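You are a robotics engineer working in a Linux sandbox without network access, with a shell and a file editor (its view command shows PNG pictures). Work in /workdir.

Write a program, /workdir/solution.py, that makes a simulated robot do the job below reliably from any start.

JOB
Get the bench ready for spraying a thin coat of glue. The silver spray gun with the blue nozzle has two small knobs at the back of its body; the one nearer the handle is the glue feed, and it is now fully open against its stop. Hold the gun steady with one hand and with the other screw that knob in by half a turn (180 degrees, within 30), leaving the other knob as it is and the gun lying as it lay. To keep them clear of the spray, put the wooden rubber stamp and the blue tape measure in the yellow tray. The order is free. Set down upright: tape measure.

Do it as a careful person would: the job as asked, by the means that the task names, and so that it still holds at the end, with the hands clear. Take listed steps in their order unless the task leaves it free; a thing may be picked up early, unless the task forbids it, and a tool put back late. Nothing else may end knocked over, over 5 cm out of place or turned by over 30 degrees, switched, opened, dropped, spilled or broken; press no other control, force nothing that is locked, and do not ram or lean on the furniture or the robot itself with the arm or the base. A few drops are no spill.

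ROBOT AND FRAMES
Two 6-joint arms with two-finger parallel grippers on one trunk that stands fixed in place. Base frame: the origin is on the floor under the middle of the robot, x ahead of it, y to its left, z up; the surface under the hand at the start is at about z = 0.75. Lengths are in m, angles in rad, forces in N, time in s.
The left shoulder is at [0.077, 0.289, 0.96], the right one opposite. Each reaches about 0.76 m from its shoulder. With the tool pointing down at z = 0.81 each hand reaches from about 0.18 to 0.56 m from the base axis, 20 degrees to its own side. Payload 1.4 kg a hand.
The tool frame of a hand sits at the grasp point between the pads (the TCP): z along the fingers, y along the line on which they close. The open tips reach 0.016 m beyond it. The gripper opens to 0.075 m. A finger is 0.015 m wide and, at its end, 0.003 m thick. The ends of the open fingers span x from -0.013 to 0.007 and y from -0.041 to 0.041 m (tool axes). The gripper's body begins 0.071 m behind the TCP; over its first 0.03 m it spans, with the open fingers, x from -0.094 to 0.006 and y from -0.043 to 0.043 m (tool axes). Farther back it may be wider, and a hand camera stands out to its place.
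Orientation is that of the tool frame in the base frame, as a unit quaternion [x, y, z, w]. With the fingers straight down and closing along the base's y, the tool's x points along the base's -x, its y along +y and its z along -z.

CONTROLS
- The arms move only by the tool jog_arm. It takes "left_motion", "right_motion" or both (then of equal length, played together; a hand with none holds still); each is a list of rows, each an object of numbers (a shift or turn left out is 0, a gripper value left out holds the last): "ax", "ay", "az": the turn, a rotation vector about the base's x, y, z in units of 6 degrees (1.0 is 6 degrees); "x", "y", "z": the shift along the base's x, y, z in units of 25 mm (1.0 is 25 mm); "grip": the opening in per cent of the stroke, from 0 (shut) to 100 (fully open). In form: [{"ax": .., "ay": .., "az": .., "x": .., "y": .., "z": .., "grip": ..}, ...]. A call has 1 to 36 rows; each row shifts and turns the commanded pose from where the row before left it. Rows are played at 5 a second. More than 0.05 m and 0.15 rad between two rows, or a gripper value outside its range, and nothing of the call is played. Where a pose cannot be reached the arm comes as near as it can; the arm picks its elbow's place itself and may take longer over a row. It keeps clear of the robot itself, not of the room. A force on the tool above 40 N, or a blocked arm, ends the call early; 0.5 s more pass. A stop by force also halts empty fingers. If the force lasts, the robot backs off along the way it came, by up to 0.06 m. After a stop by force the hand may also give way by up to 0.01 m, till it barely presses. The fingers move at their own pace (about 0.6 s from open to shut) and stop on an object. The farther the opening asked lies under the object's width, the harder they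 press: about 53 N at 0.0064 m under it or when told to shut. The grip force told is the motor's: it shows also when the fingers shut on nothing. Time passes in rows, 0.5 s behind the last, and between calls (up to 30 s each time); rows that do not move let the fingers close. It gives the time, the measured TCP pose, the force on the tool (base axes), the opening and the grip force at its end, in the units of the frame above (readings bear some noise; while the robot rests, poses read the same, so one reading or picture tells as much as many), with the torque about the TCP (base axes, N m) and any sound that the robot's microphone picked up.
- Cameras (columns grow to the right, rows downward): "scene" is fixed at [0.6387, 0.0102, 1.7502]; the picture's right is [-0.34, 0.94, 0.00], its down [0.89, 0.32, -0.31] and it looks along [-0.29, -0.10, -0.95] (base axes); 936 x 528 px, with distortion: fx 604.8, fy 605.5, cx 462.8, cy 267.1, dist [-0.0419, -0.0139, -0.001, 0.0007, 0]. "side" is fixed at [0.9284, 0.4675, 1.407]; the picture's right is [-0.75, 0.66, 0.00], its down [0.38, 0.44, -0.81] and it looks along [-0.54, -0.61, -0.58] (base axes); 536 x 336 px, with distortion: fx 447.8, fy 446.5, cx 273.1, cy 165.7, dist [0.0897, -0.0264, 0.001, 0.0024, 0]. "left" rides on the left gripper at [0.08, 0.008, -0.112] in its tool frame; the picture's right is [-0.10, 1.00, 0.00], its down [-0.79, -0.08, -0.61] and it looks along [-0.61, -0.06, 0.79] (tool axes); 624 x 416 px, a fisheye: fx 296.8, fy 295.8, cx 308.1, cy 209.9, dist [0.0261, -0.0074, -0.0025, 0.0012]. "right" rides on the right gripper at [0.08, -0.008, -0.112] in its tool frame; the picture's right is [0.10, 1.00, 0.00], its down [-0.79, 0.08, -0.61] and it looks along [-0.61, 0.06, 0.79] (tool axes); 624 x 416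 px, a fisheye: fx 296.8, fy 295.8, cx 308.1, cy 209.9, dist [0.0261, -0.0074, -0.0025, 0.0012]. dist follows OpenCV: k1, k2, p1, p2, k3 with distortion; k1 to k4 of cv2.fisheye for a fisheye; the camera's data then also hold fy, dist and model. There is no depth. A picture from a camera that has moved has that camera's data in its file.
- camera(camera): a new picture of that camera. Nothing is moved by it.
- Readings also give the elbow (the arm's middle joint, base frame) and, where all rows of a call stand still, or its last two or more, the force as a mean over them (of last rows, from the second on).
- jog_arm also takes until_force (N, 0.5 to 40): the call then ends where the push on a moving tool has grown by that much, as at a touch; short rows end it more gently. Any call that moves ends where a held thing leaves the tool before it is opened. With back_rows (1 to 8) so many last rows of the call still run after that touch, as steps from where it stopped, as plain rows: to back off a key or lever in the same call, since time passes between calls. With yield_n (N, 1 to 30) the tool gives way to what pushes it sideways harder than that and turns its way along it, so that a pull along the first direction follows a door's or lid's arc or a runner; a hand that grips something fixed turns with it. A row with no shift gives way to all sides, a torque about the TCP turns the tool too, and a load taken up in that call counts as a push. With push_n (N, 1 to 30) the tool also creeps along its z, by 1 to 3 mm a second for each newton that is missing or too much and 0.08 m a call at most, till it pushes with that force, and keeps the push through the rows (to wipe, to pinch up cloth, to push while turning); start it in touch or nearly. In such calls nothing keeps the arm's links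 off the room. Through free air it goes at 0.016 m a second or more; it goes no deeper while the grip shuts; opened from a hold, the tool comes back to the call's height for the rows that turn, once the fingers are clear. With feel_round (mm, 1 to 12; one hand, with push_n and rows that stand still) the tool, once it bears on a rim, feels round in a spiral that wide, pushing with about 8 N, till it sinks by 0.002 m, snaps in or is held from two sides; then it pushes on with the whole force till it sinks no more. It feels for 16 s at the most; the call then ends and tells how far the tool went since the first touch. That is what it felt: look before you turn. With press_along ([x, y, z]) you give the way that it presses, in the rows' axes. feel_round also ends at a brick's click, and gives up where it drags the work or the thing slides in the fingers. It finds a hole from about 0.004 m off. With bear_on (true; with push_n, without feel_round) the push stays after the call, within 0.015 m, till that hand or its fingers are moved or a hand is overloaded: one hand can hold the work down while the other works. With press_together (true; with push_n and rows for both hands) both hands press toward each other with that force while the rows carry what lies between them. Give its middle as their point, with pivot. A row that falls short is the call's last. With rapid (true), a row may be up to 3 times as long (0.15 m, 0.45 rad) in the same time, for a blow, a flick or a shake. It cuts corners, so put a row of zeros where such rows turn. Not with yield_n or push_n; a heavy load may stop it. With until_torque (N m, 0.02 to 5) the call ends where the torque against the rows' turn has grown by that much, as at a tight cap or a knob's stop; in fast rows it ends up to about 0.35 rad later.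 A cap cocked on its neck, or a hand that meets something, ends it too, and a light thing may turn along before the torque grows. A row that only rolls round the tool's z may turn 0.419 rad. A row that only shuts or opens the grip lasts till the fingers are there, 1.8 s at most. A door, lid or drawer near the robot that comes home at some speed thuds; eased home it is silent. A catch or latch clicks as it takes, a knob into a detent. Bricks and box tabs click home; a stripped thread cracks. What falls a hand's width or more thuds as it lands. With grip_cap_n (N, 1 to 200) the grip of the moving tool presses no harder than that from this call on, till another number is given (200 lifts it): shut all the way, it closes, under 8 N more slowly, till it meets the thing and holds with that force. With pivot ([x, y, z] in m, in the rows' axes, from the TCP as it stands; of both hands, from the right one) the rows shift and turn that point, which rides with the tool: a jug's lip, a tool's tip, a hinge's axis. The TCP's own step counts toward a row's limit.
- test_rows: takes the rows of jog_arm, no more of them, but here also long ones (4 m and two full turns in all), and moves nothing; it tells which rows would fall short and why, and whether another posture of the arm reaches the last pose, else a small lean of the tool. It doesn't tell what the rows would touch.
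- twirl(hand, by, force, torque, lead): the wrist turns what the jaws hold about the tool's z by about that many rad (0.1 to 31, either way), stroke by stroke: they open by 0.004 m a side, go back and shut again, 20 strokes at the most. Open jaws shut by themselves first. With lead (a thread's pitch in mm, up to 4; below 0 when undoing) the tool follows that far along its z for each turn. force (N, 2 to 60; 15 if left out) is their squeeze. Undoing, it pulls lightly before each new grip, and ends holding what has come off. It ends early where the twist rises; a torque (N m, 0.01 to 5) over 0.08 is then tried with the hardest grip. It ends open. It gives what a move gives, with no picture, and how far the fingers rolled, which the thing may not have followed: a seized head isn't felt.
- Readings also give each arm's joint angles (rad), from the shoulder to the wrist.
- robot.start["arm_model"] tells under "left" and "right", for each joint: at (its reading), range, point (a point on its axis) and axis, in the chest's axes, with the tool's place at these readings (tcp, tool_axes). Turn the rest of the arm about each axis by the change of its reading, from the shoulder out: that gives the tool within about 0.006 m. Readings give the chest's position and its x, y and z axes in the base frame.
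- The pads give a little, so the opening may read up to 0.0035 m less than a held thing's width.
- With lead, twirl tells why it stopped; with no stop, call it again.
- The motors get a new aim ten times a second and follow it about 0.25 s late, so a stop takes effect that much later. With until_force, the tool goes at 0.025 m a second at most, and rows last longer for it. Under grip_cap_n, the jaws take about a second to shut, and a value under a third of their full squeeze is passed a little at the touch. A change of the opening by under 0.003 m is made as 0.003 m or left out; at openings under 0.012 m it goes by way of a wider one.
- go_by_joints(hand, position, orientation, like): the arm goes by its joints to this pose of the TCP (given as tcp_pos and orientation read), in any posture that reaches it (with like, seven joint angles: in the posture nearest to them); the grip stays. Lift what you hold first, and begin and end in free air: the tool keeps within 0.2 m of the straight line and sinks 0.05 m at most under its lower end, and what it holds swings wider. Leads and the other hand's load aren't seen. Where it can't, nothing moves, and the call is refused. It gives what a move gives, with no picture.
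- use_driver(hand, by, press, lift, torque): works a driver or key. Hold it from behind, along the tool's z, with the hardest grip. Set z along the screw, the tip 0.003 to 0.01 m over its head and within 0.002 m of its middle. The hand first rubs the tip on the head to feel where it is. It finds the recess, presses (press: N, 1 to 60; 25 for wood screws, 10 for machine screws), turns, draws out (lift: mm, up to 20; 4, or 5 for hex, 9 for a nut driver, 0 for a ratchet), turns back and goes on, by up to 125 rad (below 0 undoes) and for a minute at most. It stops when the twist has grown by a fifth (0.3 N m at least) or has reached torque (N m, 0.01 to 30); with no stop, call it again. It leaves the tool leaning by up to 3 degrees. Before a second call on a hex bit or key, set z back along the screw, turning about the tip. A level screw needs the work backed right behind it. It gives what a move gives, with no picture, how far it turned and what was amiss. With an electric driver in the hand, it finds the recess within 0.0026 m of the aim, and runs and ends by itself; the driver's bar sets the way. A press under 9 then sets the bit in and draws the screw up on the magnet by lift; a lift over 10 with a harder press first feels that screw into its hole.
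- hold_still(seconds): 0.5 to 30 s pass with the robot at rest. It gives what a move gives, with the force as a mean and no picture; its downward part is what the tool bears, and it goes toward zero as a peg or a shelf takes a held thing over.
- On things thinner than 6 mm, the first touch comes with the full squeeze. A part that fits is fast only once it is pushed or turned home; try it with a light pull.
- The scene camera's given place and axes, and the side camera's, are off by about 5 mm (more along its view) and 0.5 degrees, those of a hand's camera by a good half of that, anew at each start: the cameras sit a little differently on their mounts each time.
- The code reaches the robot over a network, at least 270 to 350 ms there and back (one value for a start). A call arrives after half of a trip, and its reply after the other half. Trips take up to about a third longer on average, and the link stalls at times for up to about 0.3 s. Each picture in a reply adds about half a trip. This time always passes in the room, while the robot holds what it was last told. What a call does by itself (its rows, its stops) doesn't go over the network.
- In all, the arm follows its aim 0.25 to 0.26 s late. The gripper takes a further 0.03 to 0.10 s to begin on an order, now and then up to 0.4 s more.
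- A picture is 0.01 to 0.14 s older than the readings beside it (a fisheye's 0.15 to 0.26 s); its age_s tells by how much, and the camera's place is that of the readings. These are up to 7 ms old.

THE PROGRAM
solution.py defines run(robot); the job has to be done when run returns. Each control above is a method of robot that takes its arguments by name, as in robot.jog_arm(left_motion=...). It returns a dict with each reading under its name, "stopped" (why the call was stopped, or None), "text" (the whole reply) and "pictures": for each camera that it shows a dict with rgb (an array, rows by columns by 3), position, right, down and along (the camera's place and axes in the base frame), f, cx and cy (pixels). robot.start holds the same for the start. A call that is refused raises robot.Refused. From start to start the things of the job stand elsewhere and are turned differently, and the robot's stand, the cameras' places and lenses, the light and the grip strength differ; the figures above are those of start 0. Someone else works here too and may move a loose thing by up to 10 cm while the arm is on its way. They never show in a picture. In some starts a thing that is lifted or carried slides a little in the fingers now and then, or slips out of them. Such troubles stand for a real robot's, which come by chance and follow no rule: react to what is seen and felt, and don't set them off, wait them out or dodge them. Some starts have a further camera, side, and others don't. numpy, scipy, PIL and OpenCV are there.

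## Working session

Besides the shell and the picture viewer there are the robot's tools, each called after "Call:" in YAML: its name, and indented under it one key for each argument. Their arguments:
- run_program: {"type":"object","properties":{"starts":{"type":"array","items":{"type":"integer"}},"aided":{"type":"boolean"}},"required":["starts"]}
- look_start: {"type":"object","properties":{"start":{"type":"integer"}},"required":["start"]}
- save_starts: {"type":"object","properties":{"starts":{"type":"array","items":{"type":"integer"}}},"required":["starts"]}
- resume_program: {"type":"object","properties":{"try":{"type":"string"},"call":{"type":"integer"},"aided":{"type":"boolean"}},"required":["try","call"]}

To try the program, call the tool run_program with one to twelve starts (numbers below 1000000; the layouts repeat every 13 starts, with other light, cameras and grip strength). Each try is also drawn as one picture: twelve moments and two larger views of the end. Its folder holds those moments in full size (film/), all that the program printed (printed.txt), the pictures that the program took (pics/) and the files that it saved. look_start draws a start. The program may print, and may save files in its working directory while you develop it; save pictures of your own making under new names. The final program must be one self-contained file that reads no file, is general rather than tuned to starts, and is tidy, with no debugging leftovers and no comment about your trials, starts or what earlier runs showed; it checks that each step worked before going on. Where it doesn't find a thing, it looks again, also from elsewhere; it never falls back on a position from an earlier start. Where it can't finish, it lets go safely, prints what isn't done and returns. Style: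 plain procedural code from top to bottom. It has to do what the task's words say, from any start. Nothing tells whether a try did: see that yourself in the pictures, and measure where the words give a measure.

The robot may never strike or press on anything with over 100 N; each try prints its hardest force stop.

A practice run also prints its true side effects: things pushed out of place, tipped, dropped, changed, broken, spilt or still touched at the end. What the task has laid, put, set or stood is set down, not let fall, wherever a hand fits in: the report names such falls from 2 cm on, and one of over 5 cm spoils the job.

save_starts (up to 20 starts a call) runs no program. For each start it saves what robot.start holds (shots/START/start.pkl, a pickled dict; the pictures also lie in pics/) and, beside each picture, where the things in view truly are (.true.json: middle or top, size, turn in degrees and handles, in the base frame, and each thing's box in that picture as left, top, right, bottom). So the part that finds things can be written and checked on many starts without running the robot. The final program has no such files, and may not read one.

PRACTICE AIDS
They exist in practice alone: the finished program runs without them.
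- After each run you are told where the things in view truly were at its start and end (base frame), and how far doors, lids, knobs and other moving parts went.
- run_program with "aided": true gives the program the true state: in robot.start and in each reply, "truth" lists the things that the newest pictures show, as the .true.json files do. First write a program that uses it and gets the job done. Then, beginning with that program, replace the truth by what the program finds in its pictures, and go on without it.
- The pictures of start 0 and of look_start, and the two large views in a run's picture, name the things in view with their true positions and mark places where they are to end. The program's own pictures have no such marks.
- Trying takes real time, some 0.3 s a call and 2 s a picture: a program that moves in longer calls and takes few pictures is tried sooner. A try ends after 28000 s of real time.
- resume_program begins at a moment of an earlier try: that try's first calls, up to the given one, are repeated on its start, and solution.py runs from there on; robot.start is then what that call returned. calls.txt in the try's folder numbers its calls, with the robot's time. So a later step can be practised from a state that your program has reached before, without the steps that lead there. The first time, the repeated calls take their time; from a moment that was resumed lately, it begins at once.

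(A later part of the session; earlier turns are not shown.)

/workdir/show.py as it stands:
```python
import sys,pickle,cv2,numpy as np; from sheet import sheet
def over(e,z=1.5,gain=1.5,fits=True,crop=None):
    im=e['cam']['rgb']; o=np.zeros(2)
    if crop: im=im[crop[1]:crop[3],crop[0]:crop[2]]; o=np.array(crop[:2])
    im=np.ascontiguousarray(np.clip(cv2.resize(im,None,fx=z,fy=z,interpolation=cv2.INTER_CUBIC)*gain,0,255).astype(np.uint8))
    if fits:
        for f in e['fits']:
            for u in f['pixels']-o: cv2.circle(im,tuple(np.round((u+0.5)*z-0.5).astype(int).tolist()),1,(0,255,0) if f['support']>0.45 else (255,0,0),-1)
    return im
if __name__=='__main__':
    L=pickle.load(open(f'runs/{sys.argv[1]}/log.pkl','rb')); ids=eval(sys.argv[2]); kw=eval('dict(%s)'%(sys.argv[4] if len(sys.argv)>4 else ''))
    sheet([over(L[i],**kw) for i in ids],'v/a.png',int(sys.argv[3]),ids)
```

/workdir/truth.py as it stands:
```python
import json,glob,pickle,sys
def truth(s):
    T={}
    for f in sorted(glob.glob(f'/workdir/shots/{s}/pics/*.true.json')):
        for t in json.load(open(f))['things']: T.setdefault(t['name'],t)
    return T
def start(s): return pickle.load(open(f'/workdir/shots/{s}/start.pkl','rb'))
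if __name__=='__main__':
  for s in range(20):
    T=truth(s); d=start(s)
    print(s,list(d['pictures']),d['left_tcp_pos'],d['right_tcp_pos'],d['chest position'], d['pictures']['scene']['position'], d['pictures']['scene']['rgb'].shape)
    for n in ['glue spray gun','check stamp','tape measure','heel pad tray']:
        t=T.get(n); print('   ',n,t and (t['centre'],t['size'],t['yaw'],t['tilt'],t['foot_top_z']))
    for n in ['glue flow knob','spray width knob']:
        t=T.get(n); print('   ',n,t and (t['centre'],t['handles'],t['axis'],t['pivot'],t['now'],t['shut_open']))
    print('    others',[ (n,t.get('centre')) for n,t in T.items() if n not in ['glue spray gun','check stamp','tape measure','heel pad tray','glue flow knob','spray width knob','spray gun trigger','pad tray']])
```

View /workdir/start0/pics/000_scene.png

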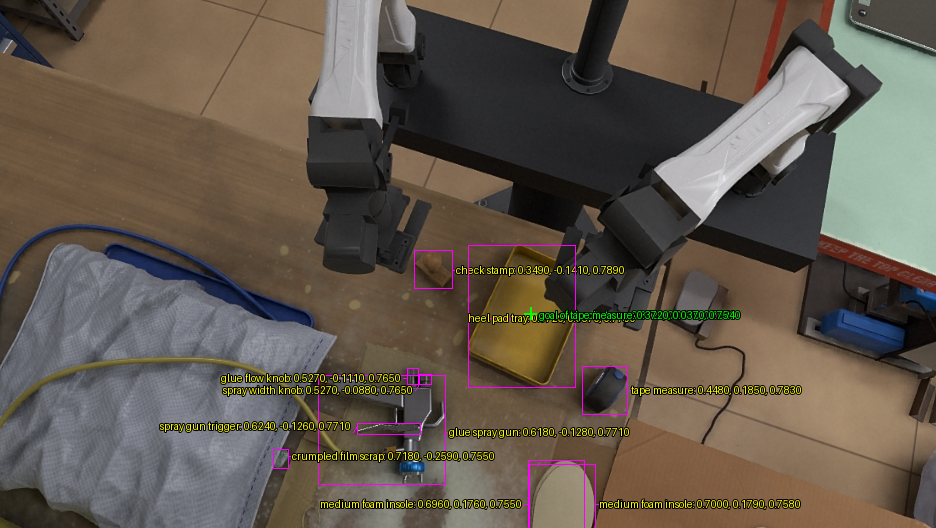

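```bash
cd /workdir && ls runs && python3 truth.py | head -30 && cat geo.py && ls runs/010*/ 
```

```text
002_start0
003_start3
004_start0
005_start3
005_start7
006_start7
007_start7
008_start1
008_start7
009_start1
009_start7
010_start1
010_start3
010_start7
0 ['scene', 'right', 'left', 'side'] [0.3166, 0.1014, 0.9529] [0.343, -0.1942, 0.952] [0.0001, 0.0001, 0.9598] [0.6387 0.0102 1.7502] (528, 936, 3)
    glue spray gun ([0.618, -0.128, 0.771], [0.159, 0.038, 0.204], 21.0, 91, [0.745, 0.797])
    check stamp ([0.349, -0.141, 0.789], [0.062, 0.032, 0.078], -112.0, 0, [0.75, 0.828])
    tape measure ([0.448, 0.185, 0.783], [0.072, 0.032, 0.067], 161.0, 1, [0.75, 0.817])
    heel pad tray ([0.372, 0.037, 0.77], [0.2, 0.14, 0.04], 174.0, 0, [0.75, 0.79])
    glue flow knob ([0.527, -0.111, 0.765], [[0.524, -0.112, 0.764]], [-0.93, -0.36, -0.07], [0.537, -0.107, 0.765], 360.0, [0.0, 360.0])
    spray width knob ([0.527, -0.088, 0.765], [[0.526, -0.089, 0.765]], [-0.93, -0.36, -0.07], [0.529, -0.088, 0.765], 180.0, [0.0, 180.0])
    others [('crumpled film scrap', [0.718, -0.259, 0.755]), ('medium foam insole', [0.696, 0.176, 0.755])]
1 ['scene', 'right', 'left', 'side'] [0.3203, 0.0901, 0.953] [0.3344, -0.2082, 0.9519] [0.0002, -0.0, 0.9599] [0.0788 0.27   2.0483] (528, 936, 3)
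    glue spray gun ([0.618, -0.128, 0.771], [0.159, 0.038, 0.204], 21.0, 91, [0.745, 0.797])
    check stamp ([0.304, -0.244, 0.789], [0.062, 0.032, 0.078], -137.0, 0, [0.75, 0.828])
    tape measure ([0.405, 0.149, 0.783], [0.072, 0.032, 0.067], -94.0, 1, [0.75, 0.817])
    heel pad tray ([0.33, -0.047, 0.77], [0.2, 0.14, 0.04], -101.0, 0, [0.75, 0.79])
    glue flow knob ([0.527, -0.111, 0.765], [[0.524, -0.112, 0.764]], [-0.93, -0.36, -0.07], [0.537, -0.107, 0.765], 360.0, [0.0, 360.0])
    spray width knob ([0.527, -0.088, 0.765], [[0.526, -0.089, 0.765]], [-0.93, -0.36, -0.07], [0.529, -0.088, 0.765], 180.0, [0.0, 180.0])
    others [('medium foam insole', [0.696, 0.176, 0.755]), ('crumpled film scrap', [0.718, -0.259, 0.755])]
2 ['scene', 'right', 'left', 'side'] [0.3059, 0.1343, 0.978] [0.2937, -0.1588, 0.9886] [0.0001, -0.0001, 0.9601] [0.6404 0.0503 2.1143] (528, 936, 3)
    glue spray gun ([0.618, -0.128, 0.771], [0.159, 0.038, 0.204], 21.0, 91, [0.745, 0.797])
    check stamp ([0.39, -0.107, 0.789], [0.062, 0.032, 0.078], -27.0, 0, [0.75, 0.828])
    tape measure ([0.448, 0.083, 0.783], [0.072, 0.032, 0.067], -122.0, 1, [0.75, 0.817])
    heel pad tray ([0.289, 0.061, 0.77], [0.2, 0.14, 0.04], 114.0, 0, [0.75, 0.79])
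    glue flow knob ([0.527, -0.111, 0.765], [[0.524, -0.112, 0.764]], [-0.93, -0.36, -0.07], [0.537, -0.107, 0.765], 360.0, [0.0, 360.0])
    spray width knob ([0.527, -0.088, 0.765], [[0.526, -0.089, 0.765]], [-0.93, -0.36, -0.07], [0.529, -0.088, 0.765], 180.0, [0.0, 180.0])
    others [('medium foam insole', [0.696, 0.176, 0.755])]
3 ['scene', 'right', 'left', 'side'] [0.3008, 0.1449, 0.9874] [0.3295, -0.5203, 0.9529] [0.0, 0.0001, 0.9601] [ 0.28   -0.1473  1.7988] (528, 936, 3)
    glue spray gun ([0.618, -0.128, 0.771], [0.159, 0.038, 0.204], 21.0, 91, [0.745, 0.797])
    check stamp ([0.27, -0.102, 0.789], [0.062, 0.032, 0.078], -1.0, 0, [0.75, 0.828])
    tape measure ([0.457, 0.086, 0.783], [0.072, 0.032, 0.067], -99.0, 1, [0.75, 0.817])
    heel pad tray ([0.314, 0.139, 0.77], [0.2, 0.14, 0.04], -95.0, 0, [0.75, 0.79])
    glue flow knob ([0.527, -0.111, 0.765], [[0.524, -0.112, 0.764]], [-0.93, -0.36, -0.07], [0.537, -0.107, 0.765], 360.0, [0.0, 360.0])
import numpy as np, cv2
def project(cam,P):
    P=np.asarray(P,float); d=P-np.asarray(cam['position'])
    x=d@np.asarray(cam['right']); y=d@np.asarray(cam['down']); z=d@np.asarray(cam['along'])
    k=cam['dist']
    if cam['model']=='fisheye':
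        r=np.hypot(x,y)+1e-12; th=np.arctan2(r,z); t2=th*th
        s=th*(1+t2*(k[0]+t2*(k[1]+t2*(k[2]+t2*k[3]))))/r
        a,b=x*s,y*s
    else:
        x=x/z;y=y/z;r2=x*x+y*y; s=1+r2*(k[0]+r2*(k[1]+r2*k[4]))
        a=x*s+2*k[2]*x*y+k[3]*(r2+2*x*x); b=y*s+k[2]*(r2+2*y*y)+2*k[3]*x*y
    return np.stack([cam['f']*a+cam['cx'],cam['fy']*b+cam['cy']],-1)
def ortho(cam,x0,x1,y0,y1,z,res):
    xs=np.arange(x1,x0,-res); ys=np.arange(y1,y0,-res)
    X,Y=np.meshgrid(xs,ys,indexing='ij')
    uv=project(cam,np.stack([X,Y,np.full_like(X,z)],-1)).astype(np.float32)
    return cv2.remap(cam['rgb'],uv[...,0],uv[...,1],cv2.INTER_CUBIC)
GA=np.array([0.931,0.358,0.069]); GA/=np.linalg.norm(GA)
GN=np.array([-0.069,-0.012,1.0]); GN-=GA*(GN@GA); GN/=np.linalg.norm(GN)
GL=np.cross(GN,GA); GR=np.stack([GA,GL,GN],1); GO=np.array([0.537,-0.107,0.765])
def plane_view(cam,o,ex,ey,xr,yr,res):
    xs=np.arange(xr[0],xr[1],res); ys=np.arange(yr[1],yr[0],-res)
    X,Y=np.meshgrid(xs,ys)
    uv=project(cam,o+X[...,None]*ex+Y[...,None]*ey).astype(np.float32)
    return cv2.remap(cam['rgb'],uv[...,0],uv[...,1],cv2.INTER_CUBIC)
def grid(im,xr,yr,res,step=0.01):
    im=np.ascontiguousarray(np.clip(im,0,255).astype(np.uint8)); ov=im.copy()
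    for x in np.arange(np.ceil(xr[0]/step)*step,xr[1],step):
        u=int(round((x-xr[0])/res)); cv2.line(ov,(u,0),(u,im.shape[0]),(0,255,0),1); cv2.putText(im,'%d'%round(x*1000),(u+2,im.shape[0]-4),0,0.4,(255,255,255),1)
    for y in np.arange(np.ceil(yr[0]/step)*step,yr[1],step):
        v=int(round((yr[1]-y)/res)); cv2.line(ov,(0,v),(im.shape[1],v),(0,255,0),1); cv2.putText(im,'%d'%round(y*1000),(2,v-2),0,0.4,(255,255,255),1)
    return cv2.addWeighted(im,0.82,ov,0.18,0)
runs/010_start1/:
D.npy
calls.txt
film
film.png
log.pkl
pics
printed.txt
solution.py

runs/010_start3/:
D.npy
calls.txt
film
film.png
log.pkl
pics
printed.txt
solution.py

runs/010_start7/:
D.npy
calls.txt
film
film.png
log.pkl
pics
printed.txt
solution.pyTraceback (most recent call last):
  File "/workdir/truth.py", line 11, in <module>
    print(s,list(d['pictures']),d['left_tcp_pos'],d['right_tcp_pos'],d['chest position'], d['pictures']['scene']['position'], d['pictures']['scene']['rgb'].shape)
    ~~~~~^^^^^^^^^^^^^^^^^^^^^^^^^^^^^^^^^^^^^^^^^^^^^^^^^^^^^^^^^^^^^^^^^^^^^^^^^^^^^^^^^^^^^^^^^^^^^^^^^^^^^^^^^^^^^^^^^^^^^^^^^^^^^^^^^^^^^^^^^^^^^^^^^^^^^^^^^
BrokenPipeError: [Errno 32] Broken pipe
```

```bash
cd /workdir && cat runs/009_start1/printed.txt | head -60 && python3 show.py 009_start1 "[0,1,2,4,8,12]" 3 "z=1.0"
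```

```text
True [ -3.7   4.4   0.1]
True [ -2.1   0.4   3.2]
  pic 2 l sup [0.72] moved [ 10.3  -2.5   8.3 -71.0  19.0  30.5] corner [ 38.2 100.4  44.3] roll -46.4 read -49.7 w 75.0 F [  0.6   0.6   0.0]
  pic 3 l sup [0.64, 0.64] moved [ -3.0   2.6   0.7   0.2   2.4  -7.4] corner [ 50.8  50.3   7.0] roll -49.9 read -53.3 w 16.1 F [  0.0  -0.5   0.0]
  pic 4 l sup [0.58, 0.58] moved [  0.3   1.6   0.6   4.1  -2.7  -0.1] corner [ 45.6  51.6   3.8] roll -49.8 read -53.0 w 16.1 F [  1.4  -0.5   0.2]
  pic 5 l sup [0.57, 0.57] moved [  0.6   1.4  -0.0   0.8  -0.4   5.2] corner [ 44.8  52.3   4.0] roll -49.7 read -53.0 w 16.1 F [  3.5  -1.0  -0.2]
  pic 6 l sup [0.6, 0.6] moved [  0.7  -0.5   0.0  -0.1   0.9  -2.2] corner [ 46.5  52.4   7.2] roll -50.1 read -53.4 w 16.1 F [  3.1  -1.8  -3.9]
  pic 7 l sup [0.63, 0.63] moved [ -0.3  -4.5  -1.1  -4.2   2.8  -8.7] corner [ 54.2  46.7  10.3] roll -50.5 read -53.9 w 16.1 F [  2.5   0.6  -0.4]
  pic 8 l sup [0.63, 0.64] moved [  2.0  -4.2  -0.3  -4.4  -0.2   2.6] corner [ 54.4  46.3  10.4] roll -50.5 read -54.0 w 16.1 F [ -1.5   3.4   4.1]
  pic 9 l sup [0.56, 0.56] moved [  2.8  -5.8  -0.2  -0.4   1.1   0.3] corner [ 54.4  46.4  10.6] roll -51.0 read -54.6 w 15.9 F [ -5.5   6.2   6.4]
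  pic 10 l sup [0.52, 0.52] moved [ -0.6   3.0   1.1  11.7  -3.1   7.4] corner [ 42.2  46.4  -0.7] roll -49.2 read -52.3 w 16.1 F [ -0.3   1.2   1.5]
  pic 11 l sup [0.54, 0.54] moved [  2.9   3.1   0.5   2.4  -4.7   5.8] corner [ 37.9  52.4  -3.8] roll -49.1 read -52.1 w 16.1 F [  2.3  -1.3  -1.6]
  pic 12 l sup [0.54, 0.54] moved [ -0.5  -1.1   0.7  -1.2   1.0   0.7] corner [ 46.2  54.4   1.0] roll -49.4 read -52.4 w 16.1 F [ -3.6   2.3   0.5]
  pic 13 l sup [0.57, 0.57] moved [  0.1  -0.9  -0.4  -2.7  -1.7   1.4] corner [ 46.9  55.2   5.3] roll -49.4 read -52.7 w 16.1 F [  5.6  -1.6  -2.5]
  pic 14 l sup [0.54, 0.54] moved [ -1.2  -2.2  -0.0  -2.0   6.4  -9.1] corner [ 52.4  45.4   2.0] roll -50.0 read -53.3 w 16.1 F [ -2.2   1.9  -0.5]
  pic 15 l sup [0.54, 0.54] moved [ -0.8   1.1   0.3   1.2   1.7  -3.8] corner [ 49.5  41.7  -0.7] roll -49.9 read -53.0 w 16.1 F [ -2.4   2.3   0.8]
  grip left 7.0 mm 24 N 
  pic 16 r sup [0.67] moved [ 16.1  -8.2  -6.1 -35.8  22.8 -38.4] corner [-57.7   7.8  49.7] roll 1.5 read -0.1 w 75.0 F [  3.6   1.0  -0.8]
  pic 17 r sup [0.9, 0.9] moved [  1.0   1.1   0.5   7.8  -5.0  -2.5] corner [-27.0  -2.9  13.9] roll 14.5 read 13.3 w 24.0 F [ -6.1   0.0  -0.8]
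  pic 18 r sup [0.87, 0.87] moved [ -2.0   0.6   2.9  -5.7 -31.2   0.8] corner [-25.0   1.5   8.6] roll -13.9 read -16.0 w 24.0 F [ -1.3  -1.4   0.2]
  pic 19 r sup [0.85, 0.85] moved [  0.8  -0.7  -0.0   1.9  -9.2   0.8] corner [-27.5   3.6   9.9] roll -15.2 read -17.3 w 24.0 F [ -0.8  -1.0   0.3]
  pic 20 r sup [0.81, 0.81] moved [  0.2  -1.2  -0.2   3.3  -9.5  -5.0] corner [-24.7   3.4   5.0] roll -15.0 read -17.2 w 24.0 F [ -2.7  -1.7  -0.4]
  pic 21 r sup [0.83, 0.83] moved [  0.7   0.2  -0.3   1.1  -1.0  -0.5] corner [-24.9   0.9   3.9] roll -15.0 read -17.1 w 24.0 F [  0.8  -0.4  -1.3]
  pic 22 r sup [0.81, 0.81] moved [  0.4  -0.3   0.1   3.7  -4.8   1.4] corner [-15.8   1.0   3.6] roll -15.1 read -17.1 w 24.0 F [  1.4   0.7  -2.1]
  grip right 15.8 mm 17 N 
  pic 23 r sup [0.8, 0.8] moved [  0.3   0.0  -0.5  -3.3   0.6   2.6] corner [-16.1  -0.2   4.7] roll -15.4 read -17.6 w 15.8 F [ -0.9   0.1  -0.5]
   t103 r 10 ask [-99.0   5.9 -24.0  29.9 -99.0  19.7] short [ -2.3  22.1  -5.9 -12.9   4.2   0.9] mm [  1.7  -1.4  -8.1] F [  0.0  -0.1   0.3] stopped in row 10 (right hand): the held thing left the tool; the commanded pose is now the measured one 
  pic 24 r sup [0.83, 0.83] moved [ -1.7   2.5   1.6  -0.7   8.0   2.4] corner [-15.8  -3.7  10.1] roll 14.7 read 13.6 w 0.0 F [  0.0  -0.1   0.3]
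STROKE asked 30.0 turned 15.1 sum 15.1 bend [  1.2   0.1  -2.9   3.8  40.4  -1.5]
  pic 25 r sup [0.85, 0.84] moved [ -0.3  -1.2   0.7  -2.0 -15.9  -2.2] corner [-23.9   0.5   4.4] roll -14.6 read -16.5 w 24.0 F [ -2.7  -1.4   0.0]
  pic 26 r sup [0.82, 0.82] moved [  0.8   0.6  -0.0   3.9  -7.2  -0.9] corner [-16.3   0.8   3.9] roll -14.9 read -16.7 w 24.0 F [  1.5   1.0   0.8]
  grip right 15.8 mm 17 N 
  pic 27 r sup [0.79, 0.79] moved [ -0.1   0.4  -0.1  -1.5  -1.5   0.4] corner [-16.0  -1.0   4.5] roll -15.1 read -17.1 w 15.8 F [  0.4  -0.6   2.0]
   t121 r 10 ask [-99.0  11.2 -27.5  28.5 -99.0  20.0] short [-108.6  46.8 -27.8  -0.0 -288.8  17.0] mm [  2.8  -4.9  -9.4] F [ -0.4   0.8   0.7] stopped in row 6 (right hand): the held thing left the tool; the commanded pose is now the measured one 
  pic 28 r sup [0.81, 0.81] moved [  1.7  -2.8   0.6  -0.2 -13.4   3.9] corner [-16.7   1.4  11.7] roll 0.1 read -1.3 w 0.0 F [ -0.4   0.8   0.7]
STROKE asked 30.0 turned 7.6 sum 22.7 bend [  1.2   0.1  -2.9   3.8  40.4  -1.5]
  pic 29 r sup [0.84, 0.84] moved [ -2.8   2.6   1.8   0.6 -14.7   3.3] corner [-24.0  -1.9   2.4] roll -14.6 read -16.4 w 24.0 F [ -3.2  -1.3   0.0]
  pic 30 r sup [0.82, 0.82] moved [ -0.3  -0.0  -0.0   1.9  -5.4  -1.4] corner [-25.3  -0.5   2.8] roll -15.5 read -17.3 w 24.0 F [  1.1   1.2  -0.1]
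  pic 31 r sup [0.84, 0.84] moved [  0.7  -1.0  -0.2  -1.1   1.1  -1.5] corner [-24.0   1.9   3.8] roll -15.2 read -17.0 w 24.0 F [  2.1   0.6  -0.1]
  pic 32 r sup [0.83, 0.83] moved [  1.3  -0.8  -0.3  -1.1   1.1  -6.4] corner [-15.6   2.6   5.6] roll -15.1 read -17.0 w 24.0 F [  1.4   0.3  -0.4]
  pic 33 r sup [0.8, 0.8] moved [  0.2   0.5   0.1   0.2  -1.5  -2.6] corner [-16.1   0.9   3.6] roll -14.5 read -16.4 w 24.0 F [ -2.6  -0.7   0.6]
  grip right 15.9 mm 18 N 
  pic 34 r sup [0.82, 0.82] moved [ -0.9   0.2  -0.1  -1.9   0.5  -1.1] corner [-15.4  -1.1   4.0] roll -14.7 read -16.7 w 15.9 F [ -0.7   0.4  -0.6]
   t152 r 10 ask [-99.0   9.4 -20.2  19.6 -99.0  27.2] short [-51.6  41.2 -19.0  -9.8 -129.2  15.4] mm [  2.4  -3.3  -9.6] F [ -0.3   0.5  -0.5] stopped in row 7 (right hand): the held thing left the tool; the commanded pose is now the measured one 
  pic 35 r sup [0.83, 0.82] moved [ -0.5   1.3   1.0  -1.4  -3.7   4.7] corner [-15.8  -2.1  10.8] roll 8.5 read 7.3 w 0.0 F [ -0.3   0.5  -0.5]
STROKE asked 30.0 turned 11.6 sum 34.3 bend [  1.2   0.1  -2.9   3.8  40.4  -1.5]
  pic 36 r sup [0.8, 0.8] moved [ -0.3  -0.9   1.0  -3.0 -10.8  -0.2] corner [-24.6   0.3   3.2] roll -14.6 read -16.5 w 24.0 F [ -2.5  -0.6   0.3]
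  pic 37 r sup [0.83, 0.83] moved [  0.2   1.1   0.3   1.9  -5.8  -4.2] corner [-17.3   0.1   3.7] roll -14.8 read -16.8 w 24.0 F [ -3.4  -1.4   0.9]
  grip right 0.0 mm 0 N stopped in row 1 (right hand): the held thing left the tool; the commanded pose is now the measured one
STROKE asked 30.0 turned 0.0 sum 34.3 bend [  1.2   0.1  -2.9   3.8  40.4  -1.5]
  pic 38 r sup [0.83, 0.83] moved [  1.2  -0.6  -0.6  -1.8  -2.3  -2.7] corner [-23.9   0.8   9.2] roll -15.1 read -17.2 w 24.0 F [ -1.2  -0.2  -0.1]
  pic 39 r sup [0.81, 0.81] moved [ -0.4  -0.2   0.4   1.7  -2.0  -1.6] corner [-26.1   1.1   3.4] roll -15.0 read -17.0 w 24.0 F [  3.6   3.0  -1.8]
  pic 40 r sup [0.8, 0.8] moved [  0.6  -1.1  -0.0   2.3  -0.6  -1.4] corner [-15.9   2.6   3.6] roll -15.1 read -16.9 w 24.0 F [ -2.4  -0.9   0.8]
  grip right 15.8 mm 17 N 
  pic 41 r sup [0.81, 0.81] moved [  0.6   0.6  -0.3  -0.2  -2.9   3.2] corner [-16.3   0.3   4.8] roll -15.5 read -17.5 w 15.8 F [ -0.6   0.3   1.2]
   t186 r 10 ask [-99.0   1.0 -13.5  16.4 -99.0  20.8] short [-112.7  43.3 -22.2  -2.5 -293.2  17.0] mm [  2.6  -6.6  -9.7] F [ -0.5   0.4   1.1] stopped in row 6 (right hand): the held thing left the tool; the commanded pose is now the measured one 
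  pic 42 r sup [0.81, 0.82] moved [  0.3  -0.6   0.8  -5.0  -9.3   4.0] corner [-15.4   1.7  12.6] roll -0.3 read -1.8 w 0.0 F [ -0.5   0.4   1.1]
STROKE asked 30.0 turned 7.6 sum 41.9 bend [  1.2   0.1  -2.9   3.8  40.4  -1.5]
  pic 43 r sup [0.85, 0.85] moved [ -2.8   2.3   1.7  -0.6  -9.9  -3.2] corner [-20.5  -3.2   1.0] roll -14.4 read -16.2 w 24.0 F [ -0.2  -0.2   1.2]
  pic 44 r sup [0.83, 0.83] moved [ -0.3   0.4   0.3   2.0  -4.0   2.0] corner [-24.8   0.2   1.6] roll -15.1 read -17.0 w 24.0 F [  4.7   3.0  -0.5]
```

View /workdir/v/a.png

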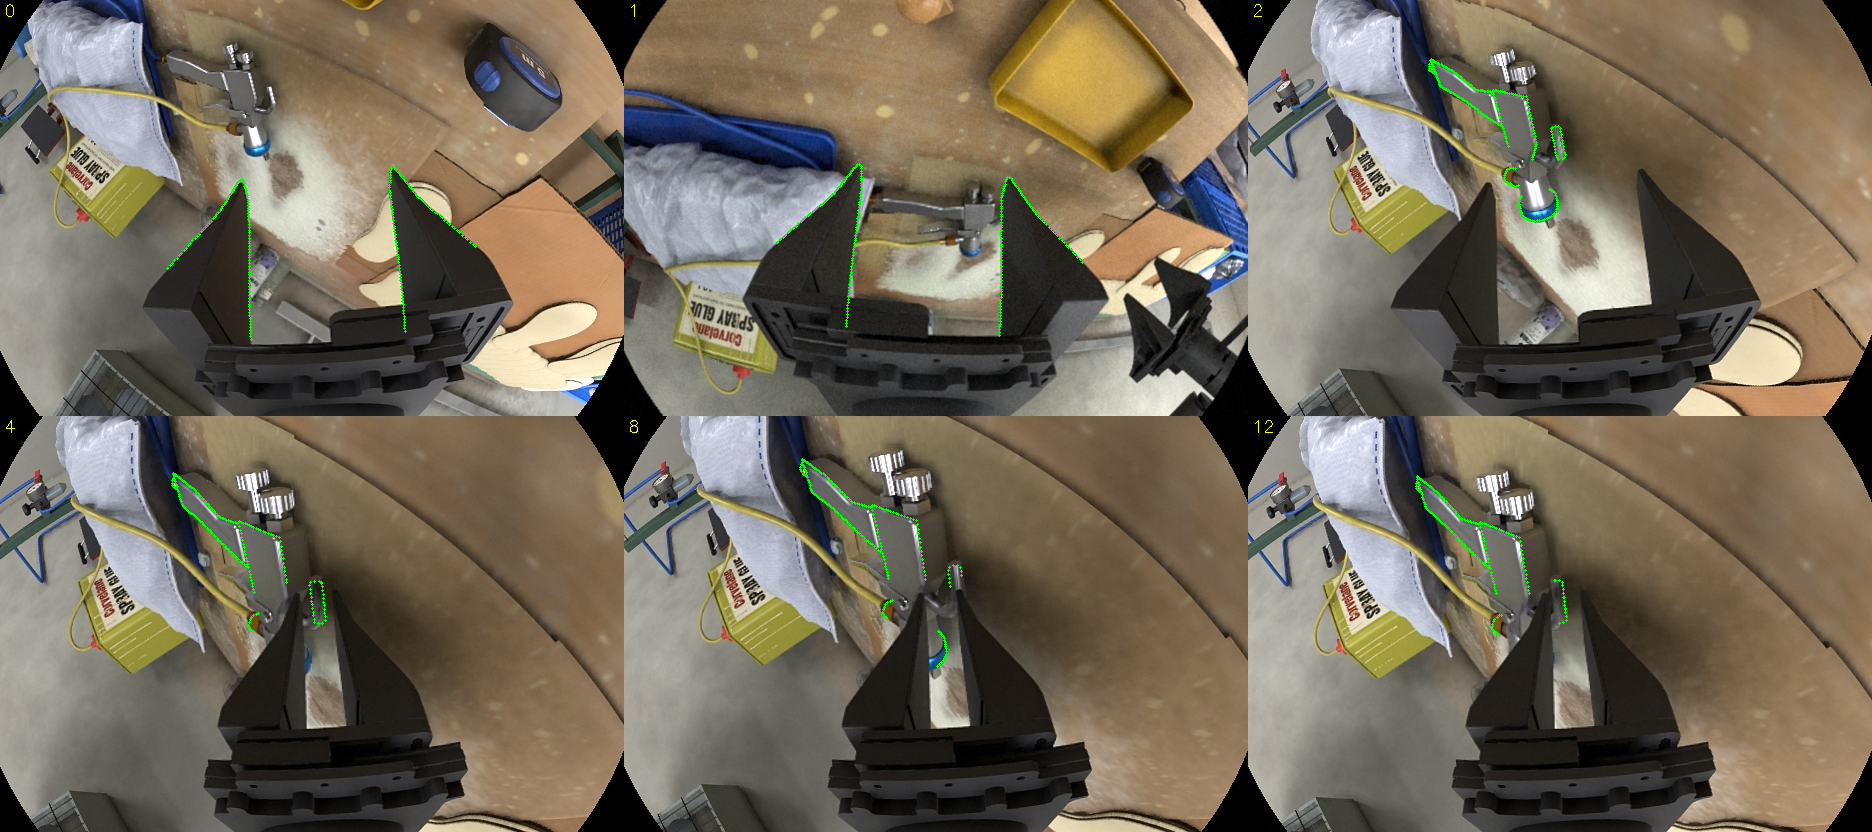

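```bash
cd /workdir && python3 show.py 009_start1 "[16,17,20,23,24,46]" 3 "z=2.0,crop=(160,60,470,300),fits=False"
```

```text
(no output)
```

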